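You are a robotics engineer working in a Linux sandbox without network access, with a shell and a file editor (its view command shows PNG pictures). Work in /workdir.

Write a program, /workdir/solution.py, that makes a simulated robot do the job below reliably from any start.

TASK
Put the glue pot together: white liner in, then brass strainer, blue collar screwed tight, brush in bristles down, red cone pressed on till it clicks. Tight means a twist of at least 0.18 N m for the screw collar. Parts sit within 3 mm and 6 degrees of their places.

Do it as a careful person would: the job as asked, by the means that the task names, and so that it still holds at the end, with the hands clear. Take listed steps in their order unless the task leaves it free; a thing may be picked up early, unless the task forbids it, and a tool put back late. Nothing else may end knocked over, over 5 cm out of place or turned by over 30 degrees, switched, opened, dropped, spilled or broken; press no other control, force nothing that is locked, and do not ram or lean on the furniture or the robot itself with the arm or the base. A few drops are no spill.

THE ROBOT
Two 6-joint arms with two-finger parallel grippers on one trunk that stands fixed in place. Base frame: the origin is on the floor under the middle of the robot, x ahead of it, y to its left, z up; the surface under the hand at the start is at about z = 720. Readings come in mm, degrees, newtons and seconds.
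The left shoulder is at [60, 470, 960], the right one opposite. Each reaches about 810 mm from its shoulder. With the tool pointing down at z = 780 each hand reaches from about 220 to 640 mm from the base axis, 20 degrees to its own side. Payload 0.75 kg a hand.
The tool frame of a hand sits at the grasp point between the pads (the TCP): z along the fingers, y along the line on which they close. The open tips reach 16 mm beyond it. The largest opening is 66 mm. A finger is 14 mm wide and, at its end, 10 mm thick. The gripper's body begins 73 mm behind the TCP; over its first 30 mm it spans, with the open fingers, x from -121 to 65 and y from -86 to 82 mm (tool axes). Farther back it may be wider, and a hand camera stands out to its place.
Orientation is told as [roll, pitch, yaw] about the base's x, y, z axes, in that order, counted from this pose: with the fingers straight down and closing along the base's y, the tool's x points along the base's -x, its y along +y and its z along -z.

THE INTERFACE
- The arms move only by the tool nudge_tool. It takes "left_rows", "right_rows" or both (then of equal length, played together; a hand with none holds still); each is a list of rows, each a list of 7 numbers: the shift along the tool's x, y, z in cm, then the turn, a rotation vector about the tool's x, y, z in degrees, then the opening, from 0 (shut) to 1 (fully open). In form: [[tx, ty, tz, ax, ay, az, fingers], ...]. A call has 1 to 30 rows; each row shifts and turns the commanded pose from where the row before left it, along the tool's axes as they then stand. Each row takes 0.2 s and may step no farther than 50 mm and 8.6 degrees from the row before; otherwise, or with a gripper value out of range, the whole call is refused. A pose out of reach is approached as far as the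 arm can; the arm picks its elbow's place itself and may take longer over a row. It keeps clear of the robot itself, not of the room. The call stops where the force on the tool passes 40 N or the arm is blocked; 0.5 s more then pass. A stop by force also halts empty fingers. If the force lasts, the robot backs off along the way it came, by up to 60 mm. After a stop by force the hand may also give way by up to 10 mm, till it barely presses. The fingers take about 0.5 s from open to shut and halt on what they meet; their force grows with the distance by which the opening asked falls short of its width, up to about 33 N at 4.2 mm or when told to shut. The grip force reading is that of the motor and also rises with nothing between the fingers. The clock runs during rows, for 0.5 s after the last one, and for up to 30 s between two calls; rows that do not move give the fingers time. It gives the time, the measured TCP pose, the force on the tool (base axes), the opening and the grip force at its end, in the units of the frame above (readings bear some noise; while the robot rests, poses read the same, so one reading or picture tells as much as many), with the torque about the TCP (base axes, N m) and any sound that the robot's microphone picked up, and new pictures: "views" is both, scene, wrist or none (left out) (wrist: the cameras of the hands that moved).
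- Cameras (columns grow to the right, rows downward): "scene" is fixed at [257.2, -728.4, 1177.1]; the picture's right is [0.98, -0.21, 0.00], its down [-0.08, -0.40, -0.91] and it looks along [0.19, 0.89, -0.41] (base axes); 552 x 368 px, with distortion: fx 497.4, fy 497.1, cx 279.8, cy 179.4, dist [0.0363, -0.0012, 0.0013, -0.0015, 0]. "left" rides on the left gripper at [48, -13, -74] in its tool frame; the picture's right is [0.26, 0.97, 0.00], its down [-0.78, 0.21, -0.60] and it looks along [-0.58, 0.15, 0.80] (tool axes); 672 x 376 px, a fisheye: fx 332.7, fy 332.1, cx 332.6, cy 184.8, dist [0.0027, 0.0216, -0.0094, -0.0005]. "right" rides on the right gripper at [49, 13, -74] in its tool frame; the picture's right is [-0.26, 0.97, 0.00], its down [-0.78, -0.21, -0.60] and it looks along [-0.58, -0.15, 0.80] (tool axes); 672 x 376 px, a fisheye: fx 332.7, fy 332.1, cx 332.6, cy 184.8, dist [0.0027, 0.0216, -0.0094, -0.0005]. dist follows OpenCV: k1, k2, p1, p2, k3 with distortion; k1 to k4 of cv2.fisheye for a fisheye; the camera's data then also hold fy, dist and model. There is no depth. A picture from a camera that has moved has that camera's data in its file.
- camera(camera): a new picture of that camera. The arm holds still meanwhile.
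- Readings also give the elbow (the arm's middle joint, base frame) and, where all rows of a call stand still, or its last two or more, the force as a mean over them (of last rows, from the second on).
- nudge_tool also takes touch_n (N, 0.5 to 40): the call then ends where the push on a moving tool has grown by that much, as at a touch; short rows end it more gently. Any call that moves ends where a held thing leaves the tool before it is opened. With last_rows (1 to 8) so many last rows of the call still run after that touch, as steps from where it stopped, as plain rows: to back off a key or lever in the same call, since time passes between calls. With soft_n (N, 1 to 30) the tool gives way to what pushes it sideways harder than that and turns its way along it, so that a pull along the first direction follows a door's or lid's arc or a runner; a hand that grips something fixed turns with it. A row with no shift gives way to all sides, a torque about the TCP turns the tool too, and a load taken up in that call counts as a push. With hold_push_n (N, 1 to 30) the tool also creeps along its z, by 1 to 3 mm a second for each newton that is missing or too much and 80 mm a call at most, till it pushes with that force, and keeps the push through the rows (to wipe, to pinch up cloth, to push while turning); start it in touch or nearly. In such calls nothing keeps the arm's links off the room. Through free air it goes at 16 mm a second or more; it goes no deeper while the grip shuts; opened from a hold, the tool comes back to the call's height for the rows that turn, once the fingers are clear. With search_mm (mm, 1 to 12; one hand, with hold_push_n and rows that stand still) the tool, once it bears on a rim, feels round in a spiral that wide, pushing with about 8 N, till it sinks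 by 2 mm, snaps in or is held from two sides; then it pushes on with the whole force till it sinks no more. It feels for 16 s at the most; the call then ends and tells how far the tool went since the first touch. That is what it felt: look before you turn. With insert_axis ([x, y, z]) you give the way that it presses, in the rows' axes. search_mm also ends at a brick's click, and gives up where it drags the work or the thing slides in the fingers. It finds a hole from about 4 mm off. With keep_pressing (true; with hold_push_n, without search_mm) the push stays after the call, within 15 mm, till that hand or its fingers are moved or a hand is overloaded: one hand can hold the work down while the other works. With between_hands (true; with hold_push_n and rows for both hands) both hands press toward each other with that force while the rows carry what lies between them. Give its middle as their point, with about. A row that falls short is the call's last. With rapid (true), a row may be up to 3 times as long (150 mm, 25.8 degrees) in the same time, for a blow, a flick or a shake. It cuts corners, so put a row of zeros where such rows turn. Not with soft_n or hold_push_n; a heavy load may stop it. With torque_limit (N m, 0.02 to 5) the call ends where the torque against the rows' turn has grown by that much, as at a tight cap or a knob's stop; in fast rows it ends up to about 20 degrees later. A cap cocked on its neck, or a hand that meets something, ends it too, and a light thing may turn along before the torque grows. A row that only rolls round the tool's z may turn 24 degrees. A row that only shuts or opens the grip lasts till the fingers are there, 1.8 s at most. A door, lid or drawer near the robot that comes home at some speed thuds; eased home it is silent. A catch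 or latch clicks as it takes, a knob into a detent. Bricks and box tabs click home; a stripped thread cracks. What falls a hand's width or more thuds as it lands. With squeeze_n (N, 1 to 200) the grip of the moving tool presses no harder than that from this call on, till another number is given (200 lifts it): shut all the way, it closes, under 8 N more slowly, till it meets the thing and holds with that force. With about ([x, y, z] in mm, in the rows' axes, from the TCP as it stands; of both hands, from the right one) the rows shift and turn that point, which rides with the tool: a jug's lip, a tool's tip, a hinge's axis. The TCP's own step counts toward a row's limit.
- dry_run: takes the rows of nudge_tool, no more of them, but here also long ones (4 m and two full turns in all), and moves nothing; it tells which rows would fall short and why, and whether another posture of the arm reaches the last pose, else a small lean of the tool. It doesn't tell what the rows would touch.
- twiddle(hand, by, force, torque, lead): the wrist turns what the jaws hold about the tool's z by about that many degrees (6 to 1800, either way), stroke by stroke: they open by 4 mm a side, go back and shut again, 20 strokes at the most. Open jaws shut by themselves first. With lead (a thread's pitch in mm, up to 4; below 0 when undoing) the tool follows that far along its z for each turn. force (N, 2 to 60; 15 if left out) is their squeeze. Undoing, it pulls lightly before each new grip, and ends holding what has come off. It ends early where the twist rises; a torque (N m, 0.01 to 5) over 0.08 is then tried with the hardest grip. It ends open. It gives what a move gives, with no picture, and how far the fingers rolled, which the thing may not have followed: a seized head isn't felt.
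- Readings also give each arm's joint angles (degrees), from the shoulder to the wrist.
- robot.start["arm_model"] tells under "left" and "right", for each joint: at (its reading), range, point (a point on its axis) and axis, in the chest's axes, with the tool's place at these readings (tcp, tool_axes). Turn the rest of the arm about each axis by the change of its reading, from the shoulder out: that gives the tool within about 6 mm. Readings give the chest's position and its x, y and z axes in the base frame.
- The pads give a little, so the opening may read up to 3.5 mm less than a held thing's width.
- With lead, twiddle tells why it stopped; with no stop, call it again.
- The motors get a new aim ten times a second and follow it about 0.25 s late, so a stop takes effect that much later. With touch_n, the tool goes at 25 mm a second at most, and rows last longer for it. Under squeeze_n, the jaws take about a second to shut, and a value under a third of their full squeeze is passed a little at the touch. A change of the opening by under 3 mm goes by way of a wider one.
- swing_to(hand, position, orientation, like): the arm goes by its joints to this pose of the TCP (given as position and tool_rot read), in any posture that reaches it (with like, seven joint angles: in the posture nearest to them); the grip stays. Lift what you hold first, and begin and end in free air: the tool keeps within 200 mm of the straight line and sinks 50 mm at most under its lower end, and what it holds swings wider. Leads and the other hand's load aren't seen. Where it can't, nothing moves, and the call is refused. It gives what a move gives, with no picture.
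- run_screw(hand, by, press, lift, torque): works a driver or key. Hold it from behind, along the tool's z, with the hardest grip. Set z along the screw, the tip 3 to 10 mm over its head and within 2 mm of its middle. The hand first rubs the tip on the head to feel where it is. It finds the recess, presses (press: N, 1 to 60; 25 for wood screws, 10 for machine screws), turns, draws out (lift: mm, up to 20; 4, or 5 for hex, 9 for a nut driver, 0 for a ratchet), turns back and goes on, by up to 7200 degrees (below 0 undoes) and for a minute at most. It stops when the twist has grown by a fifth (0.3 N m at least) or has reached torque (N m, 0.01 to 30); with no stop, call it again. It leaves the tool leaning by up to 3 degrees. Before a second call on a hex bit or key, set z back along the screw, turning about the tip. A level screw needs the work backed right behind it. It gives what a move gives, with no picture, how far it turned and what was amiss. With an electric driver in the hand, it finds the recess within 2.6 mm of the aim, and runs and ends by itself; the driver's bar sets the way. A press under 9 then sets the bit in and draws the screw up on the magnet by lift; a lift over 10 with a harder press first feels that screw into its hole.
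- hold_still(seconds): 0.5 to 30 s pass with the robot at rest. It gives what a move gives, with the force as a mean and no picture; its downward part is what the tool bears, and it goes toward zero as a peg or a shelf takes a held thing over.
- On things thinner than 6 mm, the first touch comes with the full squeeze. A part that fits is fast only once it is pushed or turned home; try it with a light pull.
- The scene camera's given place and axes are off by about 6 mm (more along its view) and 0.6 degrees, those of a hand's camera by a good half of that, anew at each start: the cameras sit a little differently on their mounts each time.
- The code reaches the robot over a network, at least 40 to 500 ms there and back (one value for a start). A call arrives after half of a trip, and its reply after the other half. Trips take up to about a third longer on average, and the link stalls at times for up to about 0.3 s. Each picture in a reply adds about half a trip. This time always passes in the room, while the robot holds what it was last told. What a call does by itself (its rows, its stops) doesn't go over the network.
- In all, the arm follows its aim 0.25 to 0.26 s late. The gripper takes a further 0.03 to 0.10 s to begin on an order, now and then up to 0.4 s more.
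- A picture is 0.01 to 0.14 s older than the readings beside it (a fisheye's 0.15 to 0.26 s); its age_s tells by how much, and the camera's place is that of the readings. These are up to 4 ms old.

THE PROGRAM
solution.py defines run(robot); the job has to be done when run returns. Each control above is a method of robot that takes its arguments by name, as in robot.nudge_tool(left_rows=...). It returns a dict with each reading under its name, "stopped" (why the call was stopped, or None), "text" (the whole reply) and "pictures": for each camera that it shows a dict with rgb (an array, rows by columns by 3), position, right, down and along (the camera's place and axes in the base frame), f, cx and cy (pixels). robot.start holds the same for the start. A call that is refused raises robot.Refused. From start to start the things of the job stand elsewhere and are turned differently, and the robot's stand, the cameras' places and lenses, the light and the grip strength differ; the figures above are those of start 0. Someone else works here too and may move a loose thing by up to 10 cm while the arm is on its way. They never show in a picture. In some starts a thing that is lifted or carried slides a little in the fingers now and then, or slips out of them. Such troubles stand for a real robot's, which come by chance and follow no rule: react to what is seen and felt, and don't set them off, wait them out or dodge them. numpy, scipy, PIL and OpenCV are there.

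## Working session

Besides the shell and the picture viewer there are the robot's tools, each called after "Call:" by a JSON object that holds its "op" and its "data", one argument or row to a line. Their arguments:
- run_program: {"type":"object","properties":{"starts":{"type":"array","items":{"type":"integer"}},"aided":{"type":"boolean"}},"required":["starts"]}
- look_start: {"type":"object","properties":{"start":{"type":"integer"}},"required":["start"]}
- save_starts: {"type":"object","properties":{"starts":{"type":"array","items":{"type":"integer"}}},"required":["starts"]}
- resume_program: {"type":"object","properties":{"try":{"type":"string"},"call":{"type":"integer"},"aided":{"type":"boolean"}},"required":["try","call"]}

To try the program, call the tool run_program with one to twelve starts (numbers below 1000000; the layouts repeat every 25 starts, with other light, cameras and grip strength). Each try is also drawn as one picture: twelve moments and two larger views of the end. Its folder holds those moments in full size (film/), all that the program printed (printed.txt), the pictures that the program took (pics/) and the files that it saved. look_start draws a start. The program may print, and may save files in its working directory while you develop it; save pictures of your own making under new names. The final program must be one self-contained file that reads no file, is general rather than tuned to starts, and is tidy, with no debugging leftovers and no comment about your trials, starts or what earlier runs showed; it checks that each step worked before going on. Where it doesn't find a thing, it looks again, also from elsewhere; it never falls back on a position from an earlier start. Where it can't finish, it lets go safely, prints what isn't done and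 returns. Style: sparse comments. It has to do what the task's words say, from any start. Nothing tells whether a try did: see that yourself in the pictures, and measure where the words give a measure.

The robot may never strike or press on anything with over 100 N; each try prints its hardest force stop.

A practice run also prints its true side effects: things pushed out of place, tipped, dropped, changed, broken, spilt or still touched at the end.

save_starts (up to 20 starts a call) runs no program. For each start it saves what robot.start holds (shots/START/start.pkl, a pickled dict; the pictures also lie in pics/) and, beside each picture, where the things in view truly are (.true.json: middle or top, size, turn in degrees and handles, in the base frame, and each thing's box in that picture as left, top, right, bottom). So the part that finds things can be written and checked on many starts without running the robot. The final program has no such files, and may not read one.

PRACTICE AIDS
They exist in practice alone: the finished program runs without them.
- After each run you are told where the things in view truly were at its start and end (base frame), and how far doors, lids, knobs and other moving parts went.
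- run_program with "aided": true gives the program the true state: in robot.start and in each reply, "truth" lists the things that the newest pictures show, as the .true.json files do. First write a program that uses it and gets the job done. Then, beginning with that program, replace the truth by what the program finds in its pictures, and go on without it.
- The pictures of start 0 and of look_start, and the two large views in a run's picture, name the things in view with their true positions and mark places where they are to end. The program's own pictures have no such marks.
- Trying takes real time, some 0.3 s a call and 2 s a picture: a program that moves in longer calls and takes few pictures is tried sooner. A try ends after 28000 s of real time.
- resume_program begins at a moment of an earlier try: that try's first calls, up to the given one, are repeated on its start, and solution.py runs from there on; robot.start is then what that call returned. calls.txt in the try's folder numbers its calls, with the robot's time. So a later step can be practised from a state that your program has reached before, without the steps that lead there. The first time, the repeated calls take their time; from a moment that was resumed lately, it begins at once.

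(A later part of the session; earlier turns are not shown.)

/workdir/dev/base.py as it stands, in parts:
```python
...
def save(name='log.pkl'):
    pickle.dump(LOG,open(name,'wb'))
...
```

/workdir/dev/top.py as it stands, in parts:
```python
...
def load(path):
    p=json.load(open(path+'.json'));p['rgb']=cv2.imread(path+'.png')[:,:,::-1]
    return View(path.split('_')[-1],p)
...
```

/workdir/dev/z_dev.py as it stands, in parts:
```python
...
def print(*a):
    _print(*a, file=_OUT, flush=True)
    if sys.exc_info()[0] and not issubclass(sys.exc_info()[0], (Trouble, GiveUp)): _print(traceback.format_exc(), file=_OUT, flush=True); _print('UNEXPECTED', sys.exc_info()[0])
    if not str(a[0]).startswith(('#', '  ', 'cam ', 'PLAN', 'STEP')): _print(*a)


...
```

```bash
cd /workdir && python3 -c "
from PIL import Image, ImageDraw
import glob
W,H=460,307
m=Image.new('RGB',(W*4,H*3))
for i,s in enumerate(range(204,216)):
    f=sorted(glob.glob(f'runs/050_start{s}/film/*.png'))[-1]
    im=Image.open(f).convert('RGB').resize((W,H)); ImageDraw.Draw(im).text((4,4),str(s),fill='yellow')
    m.paste(im,(i%4*W,i//4*H))
m.save('ends_050.png')
"; cat runs/050_start212/printed.txt | cut -c1-200; ls runs/050_start212/pics | grep png | tr '\n' ' '; sed -n 60,150p runs/050_start212/calls.txt | tr '\n' ';'
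```

```text
With the collar: something is in the way of the right hand.
The glue pot is put together.
000_left.png 000_right.png 000_scene.png 003_left.png 005_left.png 009_left.png 012_right.png 014_right.png 018_right.png 021_left.png 025_left.png 027_left.png 034_left.png 037_left.png 037_right.png 039_left.png 039_right.png 046_left.png 046_right.png 050_left.png 050_right.png 053_left.png 055_left.png 058_left.png 062_left.png 065_left.png 065_right.png 070_left.png 070_right.png 072_left.png 072_right.png 076_left.png 076_right.png 081_right.png 084_right.png 086_right.png 095_left.png 095_right.png 098_right.png 100_right.png 102_right.png 107_right.png 109_left.png 109_right.png 112_left.png 112_right.png 114_left.png 114_right.png 117_left.png 117_right.png 125_left.png 125_right.png 132_left.png 132_right.png 140_left.png 140_right.png 143_left.png 143_right.png 150_left.png 150_right.png 157_left.png 157_right.png 165_left.png 165_right.png 172_left.png 172_right.png 185_left.png 185_right.png 187_right.png 189_right.png 192_right.png 196_right.png 199_left.png 199_right.png 204_left.png 204_right.png 207_left.png 207_right.png 208_left.png 208_right.png 211_left.png 211_right.png 214_right.png 216_right.png 218_right.png 222_right.png 224_left.png 224_right.png 227_left.png 227_right.png 232_left.png 232_right.png 234_left.png 234_right.png 237_left.png 237_right.png 243_left.png 243_right.png 246_left.png 246_right.png 60 203.5 s nudge_tool;61 207.1 s nudge_tool;62 208.2 s nudge_tool;63 212.4 s nudge_tool;64 213.3 s nudge_tool;65 214.9 s nudge_tool;66 217.6 s nudge_tool;67 220.2 s nudge_tool;68 221.6 s nudge_tool;69 225.6 s nudge_tool;70 226.8 s nudge_tool;71 230.2 s nudge_tool;72 231.2 s nudge_tool;73 239.5 s nudge_tool;74 240.5 s nudge_tool;75 243.8 s nudge_tool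;76 244.8 s nudge_tool;77 248.1 s nudge_tool;78 249.1 s nudge_tool;79 250.6 s nudge_tool;80 252.0 s nudge_tool;81 254.0 s nudge_tool;82 254.9 s nudge_tool;83 263.4 s nudge_tool;84 264.4 s nudge_tool;85 269.8 s nudge_tool;86 270.8 s nudge_tool;87 277.6 s nudge_tool;88 278.6 s nudge_tool;89 280.9 s nudge_tool;90 283.6 s nudge_tool;91 284.6 s nudge_tool;92 292.8 s nudge_tool;93 294.8 s nudge_tool;94 297.4 s nudge_tool;95 300.2 s nudge_tool;96 303.1 s nudge_tool;97 304.1 s nudge_tool;98 307.2 s nudge_tool;99 308.6 s nudge_tool;100 315.4 s nudge_tool;101 316.6 s nudge_tool;102 319.5 s nudge_tool;103 320.5 s nudge_tool;104 328.4 s nudge_tool;105 335.2 s nudge_tool;106 336.8 s nudge_tool;107 339.4 s nudge_tool;108 342.2 s nudge_tool;109 343.8 s nudge_tool;110 344.8 s nudge_tool;111 347.7 s nudge_tool;112 350.4 s nudge_tool;113 351.4 s nudge_tool;114 354.8 s nudge_tool;115 356.1 s nudge_tool;116 362.9 s nudge_tool;117 364.3 s nudge_tool;118 367.2 s nudge_tool;119 368.2 s nudge_tool;120 376.3 s nudge_tool;121 383.3 s nudge_tool;122 385.1 s nudge_tool;123 387.7 s nudge_tool;124 390.3 s nudge_tool;125 391.3 s nudge_tool;126 394.8 s nudge_tool;127 396.1 s nudge_tool;128 402.2 s nudge_tool;129 405.5 s nudge_tool;130 406.9 s nudge_tool;131 409.9 s nudge_tool;132 410.9 s nudge_tool;133 419.0 s nudge_tool;134 425.8 s nudge_tool;135 427.4 s nudge_tool;136 430.0 s nudge_tool;137 432.6 s nudge_tool;138 433.6 s nudge_tool;139 436.8 s nudge_tool;140 438.1 s nudge_tool;141 444.9 s nudge_tool;142 449.5 s nudge_tool;143 450.7 s nudge_tool;144 451.8 s nudge_tool;145 453.0 s nudge_tool;146 454.2 s nudge_tool;147 455.4 s nudge_tool;148 456.6 s nudge_tool;149 459.5 s nudge_tool;150 460.5 s nudge_tool;
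```

View /workdir/ends_050.png

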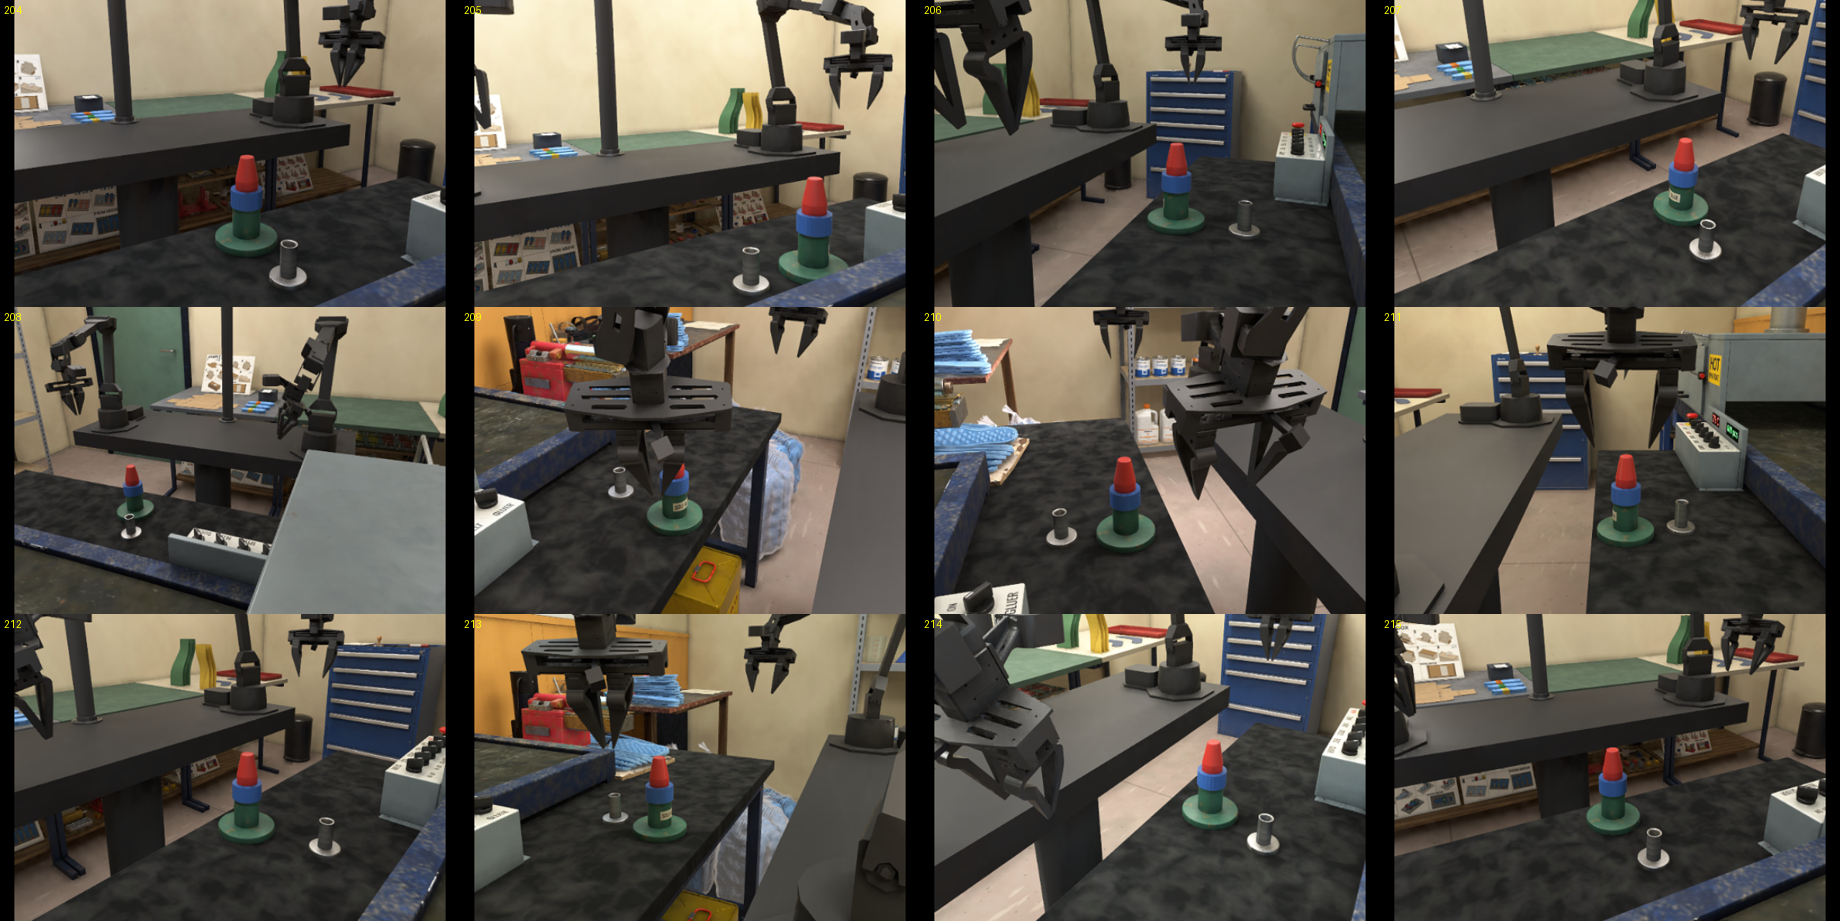

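View /workdir/runs/050_start212/film.png

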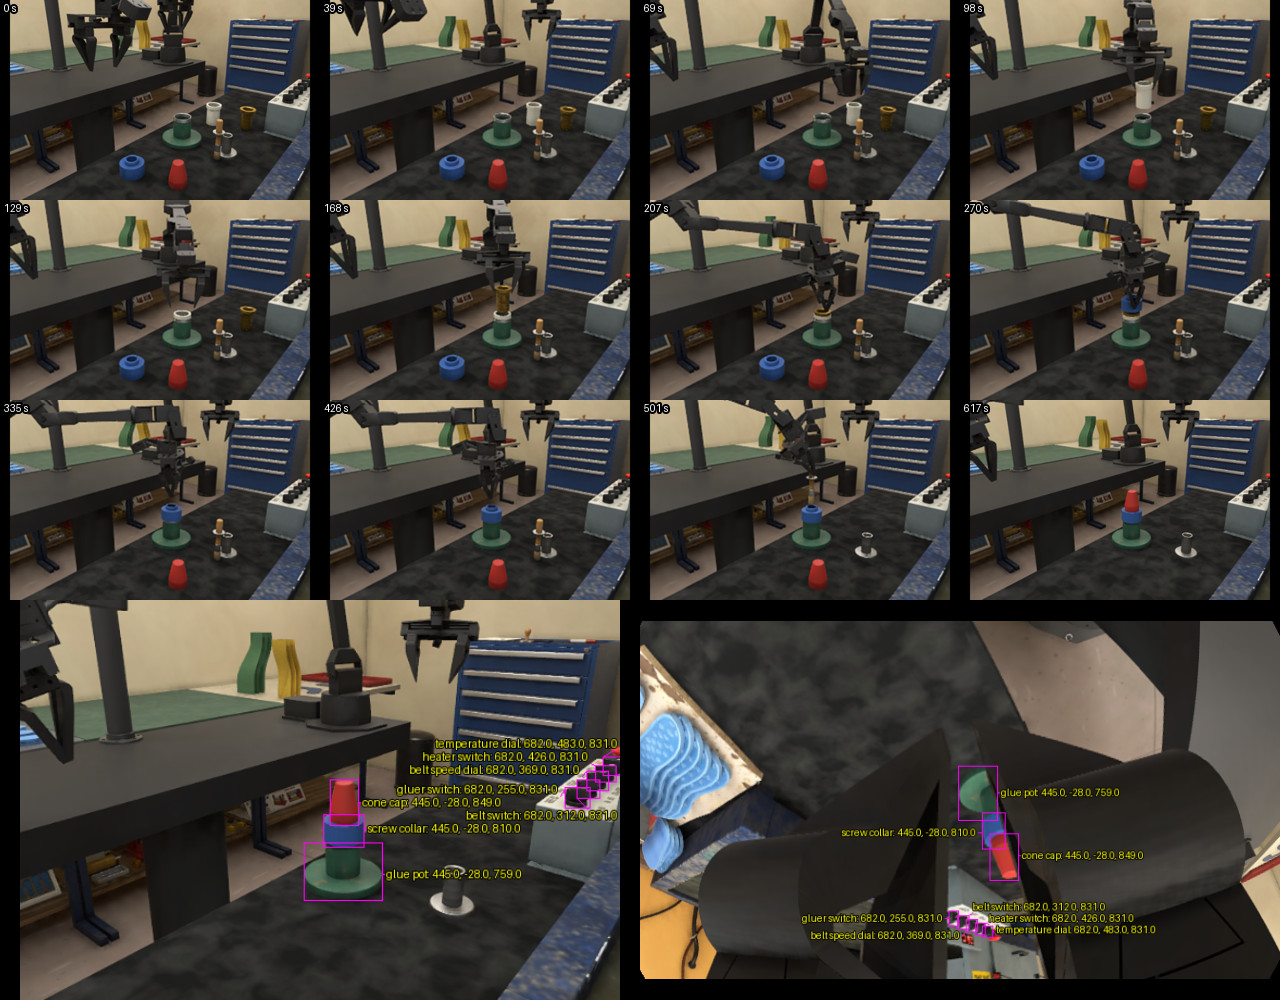

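```bash
cd /workdir && python3 -c "
from PIL import Image, ImageDraw
import json
names=['107_right','109_right','112_right','114_right','117_right','125_right','109_left','112_left','114_left']
W,H=600,336
m=Image.new('RGB',(W*3,H*3))
for i,n in enumerate(names):
    im=Image.open(f'runs/050_start212/pics/{n}.png').convert('RGB').resize((W,H)); ImageDraw.Draw(im).text((4,4),n,fill='yellow')
    m.paste(im,(i%3*W,i//3*H))
    j=json.load(open(f'runs/050_start212/pics/{n}.json')); print(n,j['position'],j['along'])
m.save('t212.png')
"; sed -n '/^class Rig/,$p' src/e_rig.py
```

```text
107_right [416.1, -229.5, 835.0] [0.6577, 0.1885, -0.7293]
109_right [395.3, -54.6, 939.3] [0.5592, 0.4143, -0.718]
112_right [395.7, -57.8, 917.0] [0.5643, 0.4266, -0.7069]
114_right [395.4, -57.1, 889.5] [0.5617, 0.4259, -0.7093]
117_right [394.7, -56.7, 939.6] [0.5607, 0.4269, -0.7095]
125_right [489.6, -12.9, 924.0] [-0.5709, -0.1022, -0.8147]
109_left [324.6, 437.5, 1040.4] [0.3833, -0.7452, -0.5457]
112_left [324.6, 437.5, 1040.6] [0.3835, -0.7453, -0.5454]
114_left [324.6, 437.6, 1040.7] [0.3837, -0.7453, -0.5452]
class Rig:
    """Moves the hands by their true poses and keeps the world up to date."""
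    REACH = 592

    def __init__(self, robot):
        self.robot = robot
        self.arms = {hand: Arm(hand, robot.start) for hand in HANDS}
        self.world = World(self.arms, robot.start)
        self.latched = False

    def read(self, reply):
        for hand, arm in self.arms.items():
            position, frame = arm.position, arm.frame
            arm.read(reply)
            self.world.moved(hand, np.linalg.norm(np.r_[arm.position - position, 3 * rotvec(frame.T @ arm.frame)]))
        for word in re.findall(r"\w+", " ".join(re.findall(r"heard:(.*)", reply["text"]))):
            self.latched = word in ("snap", "click") or (self.latched and word != "pop")

    def pictures(self, *cameras):
        hands = [hand for hand in HANDS if hand in cameras]
        views = "wrist" if "scene" not in cameras else "both" if hands else "scene"
        rows = {hand + "_rows": self.arms[hand].rest(1) for hand in hands or HANDS}
        reply = self.robot.nudge_tool(views=views, **rows)
        self.read(reply)
        return [View(camera, reply["pictures"][camera]) for camera in cameras]

    def look(self, *cameras, wanted=()):
        views = self.pictures(*cameras)
        self.world.absorb(views, wanted)
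        return views

    def play(self, hand, rows, **options):
        """Plays the rows, and returns why they were cut short, if they were."""
        for first in range(0, len(rows), 30):
            reply = self.robot.nudge_tool(**{hand + "_rows": rows[first:first + 30]}, **options)
            self.read(reply)
            if reply["stopped"] or "out of reach" in reply["text"]:
                self.arms[hand].resume()
                return reply["stopped"] or "out of reach"
        return None

    def follow(self, hand, path):
        arm = self.arms[hand]
        stop = self.play(hand, arm.follow(path) + arm.rest(1))
        if stop:
            raise Trouble(stop)

    def grip(self, hand, opening):
        arm = self.arms[hand]
        arm.grip = float(np.clip(opening / 66, 0, 1))
        self.play(hand, arm.rest(2))

    def line(self, hand, start, end, pace, q):
        """Joint angles along the straight way between two poses."""
        shift, turn = end[0] - start[0], rotvec(end[1] @ start[1].T)
        path = []
        for share in eased(1 + int(1.5 * np.linalg.norm(np.r_[shift, 5 * turn]) / pace)):
            frame = rot(share * turn) @ start[1]
            q = self.world.joints_for(hand, self.within_reach(hand, start[0] + share * shift, frame), frame, q)
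            path.append(q)
        return path

    def within_reach(self, hand, position, frame):
        chain = self.arms[hand].chain
        out = position + frame @ chain.wrist - chain.shoulder
        excess = np.hypot(*out[:2]) - np.sqrt(max((self.REACH + 8) ** 2 - out[2] ** 2, 0))
        return position - max(excess, 0) * unit(out * [1, 1, 0])

    def shift(self, hand, position, frame, pace=8):
        self.follow(hand, self.line(hand, self.world.pose(hand)[:2], (position, frame), pace, self.arms[hand].q))

    def rise(self, hand, height):
        position, frame, _ = self.world.pose(hand)
        self.shift(hand, position + height * UP, frame, 12)

    def hop(self, hand, position, frame):
        """Comes down on the pose from above, each joint from the same side every time, so that its play is taken up."""
        world, q = self.world, self.arms[hand].q
        end = world.joints_for(hand, position, frame, q)
        descent = end - world.joints_for(hand, self.within_reach(hand, position + 18 * UP, frame), frame, end)
        top = end - np.where(descent < -0.1, -1, 1) * np.maximum(np.abs(descent), 0.3 + 1.5 * Arm.SLACK)
        count = 3 + int(np.abs(top - q).max() / 3)
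        self.follow(hand, [*(q + eased(count)[:, None] * (top - q)), *(top + eased(4)[:, None] * (end - top))])

    def press(self, hand, force, way, **options):
        """Pushes straight down, for long enough to go this far."""
        arm, down = self.arms[hand], [float(v) for v in -self.world.pose(hand)[1][2]]
        self.play(hand, arm.rest(min(30, 6 + int(way / 3))), hold_push_n=force, insert_axis=down, **options)
        arm.resume()

    def roll(self, hand, turn, pace, **options):
        """Turns the tool about its own axis, and tells whether the torque has stopped it."""
        arm, count = self.arms[hand], int(np.ceil(abs(turn) / pace))
        stop = self.play(hand, [[0, 0, 0, 0, 0, float(turn / count), arm.grip]] * count, **options)
        arm.resume()
        if stop and "torque" not in stop:
            raise Trouble(stop)
        return bool(stop)

    def outline(self, hand):
        """Points on the hand and on what it holds, in the tool frame."""
        points = hand_points(max(self.arms[hand].opening, 66 * self.arms[hand].grip))
        for name in self.world.carried_by(hand):
            node = self.world.nodes[name]
            points = np.vstack([points, SHAPES[name].hull @ node.frame.T + node.base])
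        return points

    def obstacles(self, spared=()):
        world = self.world
        return [(SHAPES[name], *world.pose(name)[:2]) for name in world.things()
                if name not in spared and world.carrier(name) not in HANDS]

    @staticmethod
    def clearance(points, obstacles, gap=60.0):
        for shape, base, frame in obstacles:
            near = points[np.abs(points - base).max(1) < 180]
            if len(near):
                gap = min(gap, shape.distance((near - base) @ frame).min())
        return gap

    def headroom(self, points):
        """The gap to the table and to the machine, which grows taller towards its back."""
        height, chart = points[:, 2] - self.world.pose("table")[0][2], self.world.chart
        margin = chart.margin(points, machine=True) if chart else np.zeros(len(points))
        return min(4 * height.min() + 2, np.maximum(margin, height - 120 - np.clip(-60 - margin, 0, 60)).min())

    def withdraw(self, hand):
        """Lifts the hand till it is free to move sideways and to shut its fingers."""
        for _ in range(3):
            position, frame, _ = self.world.pose(hand)
            points, obstacles = np.vstack([self.outline(hand), hand_points(0)]) @ frame.T + position, self.obstacles()
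            height = next((h for h in range(0, 100, 5) if self.clearance(points + h * UP, obstacles) > 10), 100)
            if not height:
                return
            self.rise(hand, height + 8)

    def travel(self, hand, position, frame):
        """Goes up, across and down to the pose, no higher than it takes to stay clear of everything."""
        world, arm = self.world, self.arms[hand]
        start, points, obstacles = world.pose(hand)[:2], self.outline(hand), self.obstacles()
        origin, axes = world.pose(other(hand))[:2]
        neighbour = cKDTree(self.outline(other(hand)) @ axes.T + origin)

        def gap(q):
            at, axes, _ = arm.chain.forward(q + world.offsets(hand))
            placed = points @ axes.T + at
            return min(self.clearance(placed, obstacles), self.headroom(placed),
                       neighbour.query(placed[::5], distance_upper_bound=100)[0].min() - 15)

        best, margin = None, -np.inf
        for level in min(start[0][2], position[2]) + np.arange(0, 260, 20):
            above, beyond = ((np.r_[p[:2], max(p[2], level)], f) for p, f in (start, (position, frame)))
            rise = self.line(hand, start, above, 25, arm.q) if level > start[0][2] else [arm.q]
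            top = world.joints_for(hand, self.within_reach(hand, *beyond), frame)
            sink = self.line(hand, beyond, (position, frame), 25, top) if level > position[2] else []
            count = 2 + int(np.abs((top - rise[-1]) * [1, 1, 1, 0.6, 0.6, 0.3]).max() / 2.5)
            across = list(rise[-1] + eased(count)[:, None] * (top - rise[-1]))
            if best and arm.chain.room(across) < 0:
                break
            least = min(map(gap, across[::2] + [top]))
            if least > margin + 1:
                best, margin = rise + across + sink, least
            if margin > (40 if world.carried_by(hand) else 25):
                break
        if margin < 5:
            raise Trouble(f"there is no free way for the {hand} hand")
        self.follow(hand, best)

    def strain(self, hand, position, frame, rise, leeway=0):
        """How awkward a pose is that has to be left straight upwards; infinite if it is impossible."""
        chain = self.arms[hand].chain
        stretch = max(chain.stretch(position + height * UP, frame) for height in (0, rise))
        if stretch > self.REACH + leeway:
            return np.inf
        low, high = (chain.posture(position + height * UP, frame) for height in (0, rise))
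        room, bend = chain.room([low, high]), min(abs(low[4]), abs(high[4]))
        if room < 2.5 - leeway / 4 or bend < 14 - leeway or low[4] * high[4] < 0 or np.abs(low - high).max() > 50:
            return np.inf
        return (0.25 * max(stretch - 550, 0) + 0.5 * max(28 - bend, 0) + 4 * max(8 - room, 0)
                + 0.08 * abs(low[3]) + 0.03 * abs(low[5]))
```

View /workdir/t212.png

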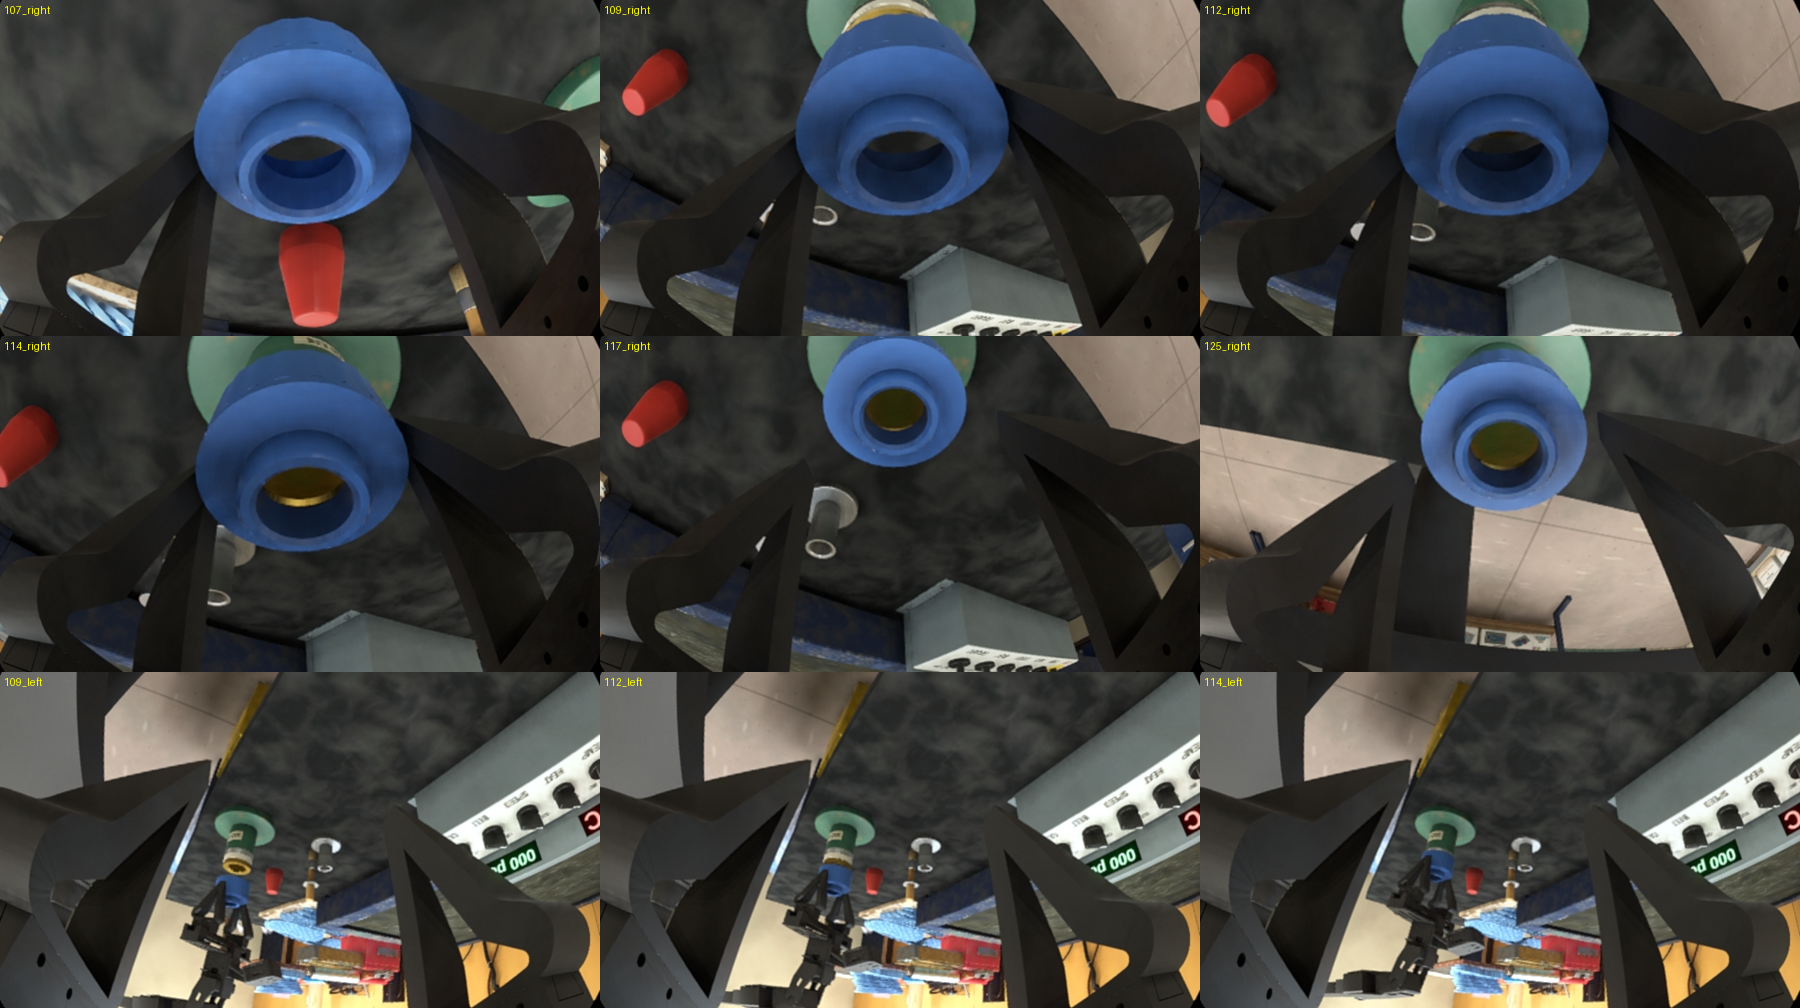

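```bash
cd /workdir && python3 -c "
from PIL import Image, ImageDraw
import json
names=['132_right','140_right','143_right','132_left','140_left','143_left']
W,H=600,336
m=Image.new('RGB',(W*3,H*2))
for i,n in enumerate(names):
    im=Image.open(f'runs/050_start212/pics/{n}.png').convert('RGB').resize((W,H)); ImageDraw.Draw(im).text((4,4),n,fill='yellow')
    m.paste(im,(i%3*W,i//3*H))
    j=json.load(open(f'runs/050_start212/pics/{n}.json')); print(n,j['position'],j['along'])
m.save('t212.png')
"; sed -n '/^def eased/,/^class Rig/p' src/e_rig.py; sed -n '1,/^class Rig/p' src/e_rig.py | head -5; grep -l "in the way" runs/04*/printed.txt runs/05*/printed.txt
```

```text
132_right [456.9, 22.4, 947.3] [-0.17, -0.5348, -0.8277]
140_right [489.4, -12.6, 950.2] [-0.5585, -0.0834, -0.8252]
143_right [490.4, -13.8, 923.9] [-0.5675, -0.0992, -0.8173]
132_left [324.2, 437.6, 1041.2] [0.3844, -0.7457, -0.5442]
140_left [324.2, 437.6, 1041.4] [0.3845, -0.7458, -0.544]
143_left [324.2, 437.6, 1041.4] [0.3846, -0.7458, -0.544]
def eased(count):
    return (1 - np.cos(np.pi * np.arange(1, count + 1) / count)) / 2


class Rig:
def leaning(heading, tilt):
    """Tool axes with the fingers down, leant by tilt towards the heading."""
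    return rot([0, 0, heading]) @ rot([0, -tilt, 0]) @ DOWN


runs/050_start212/printed.txt
```

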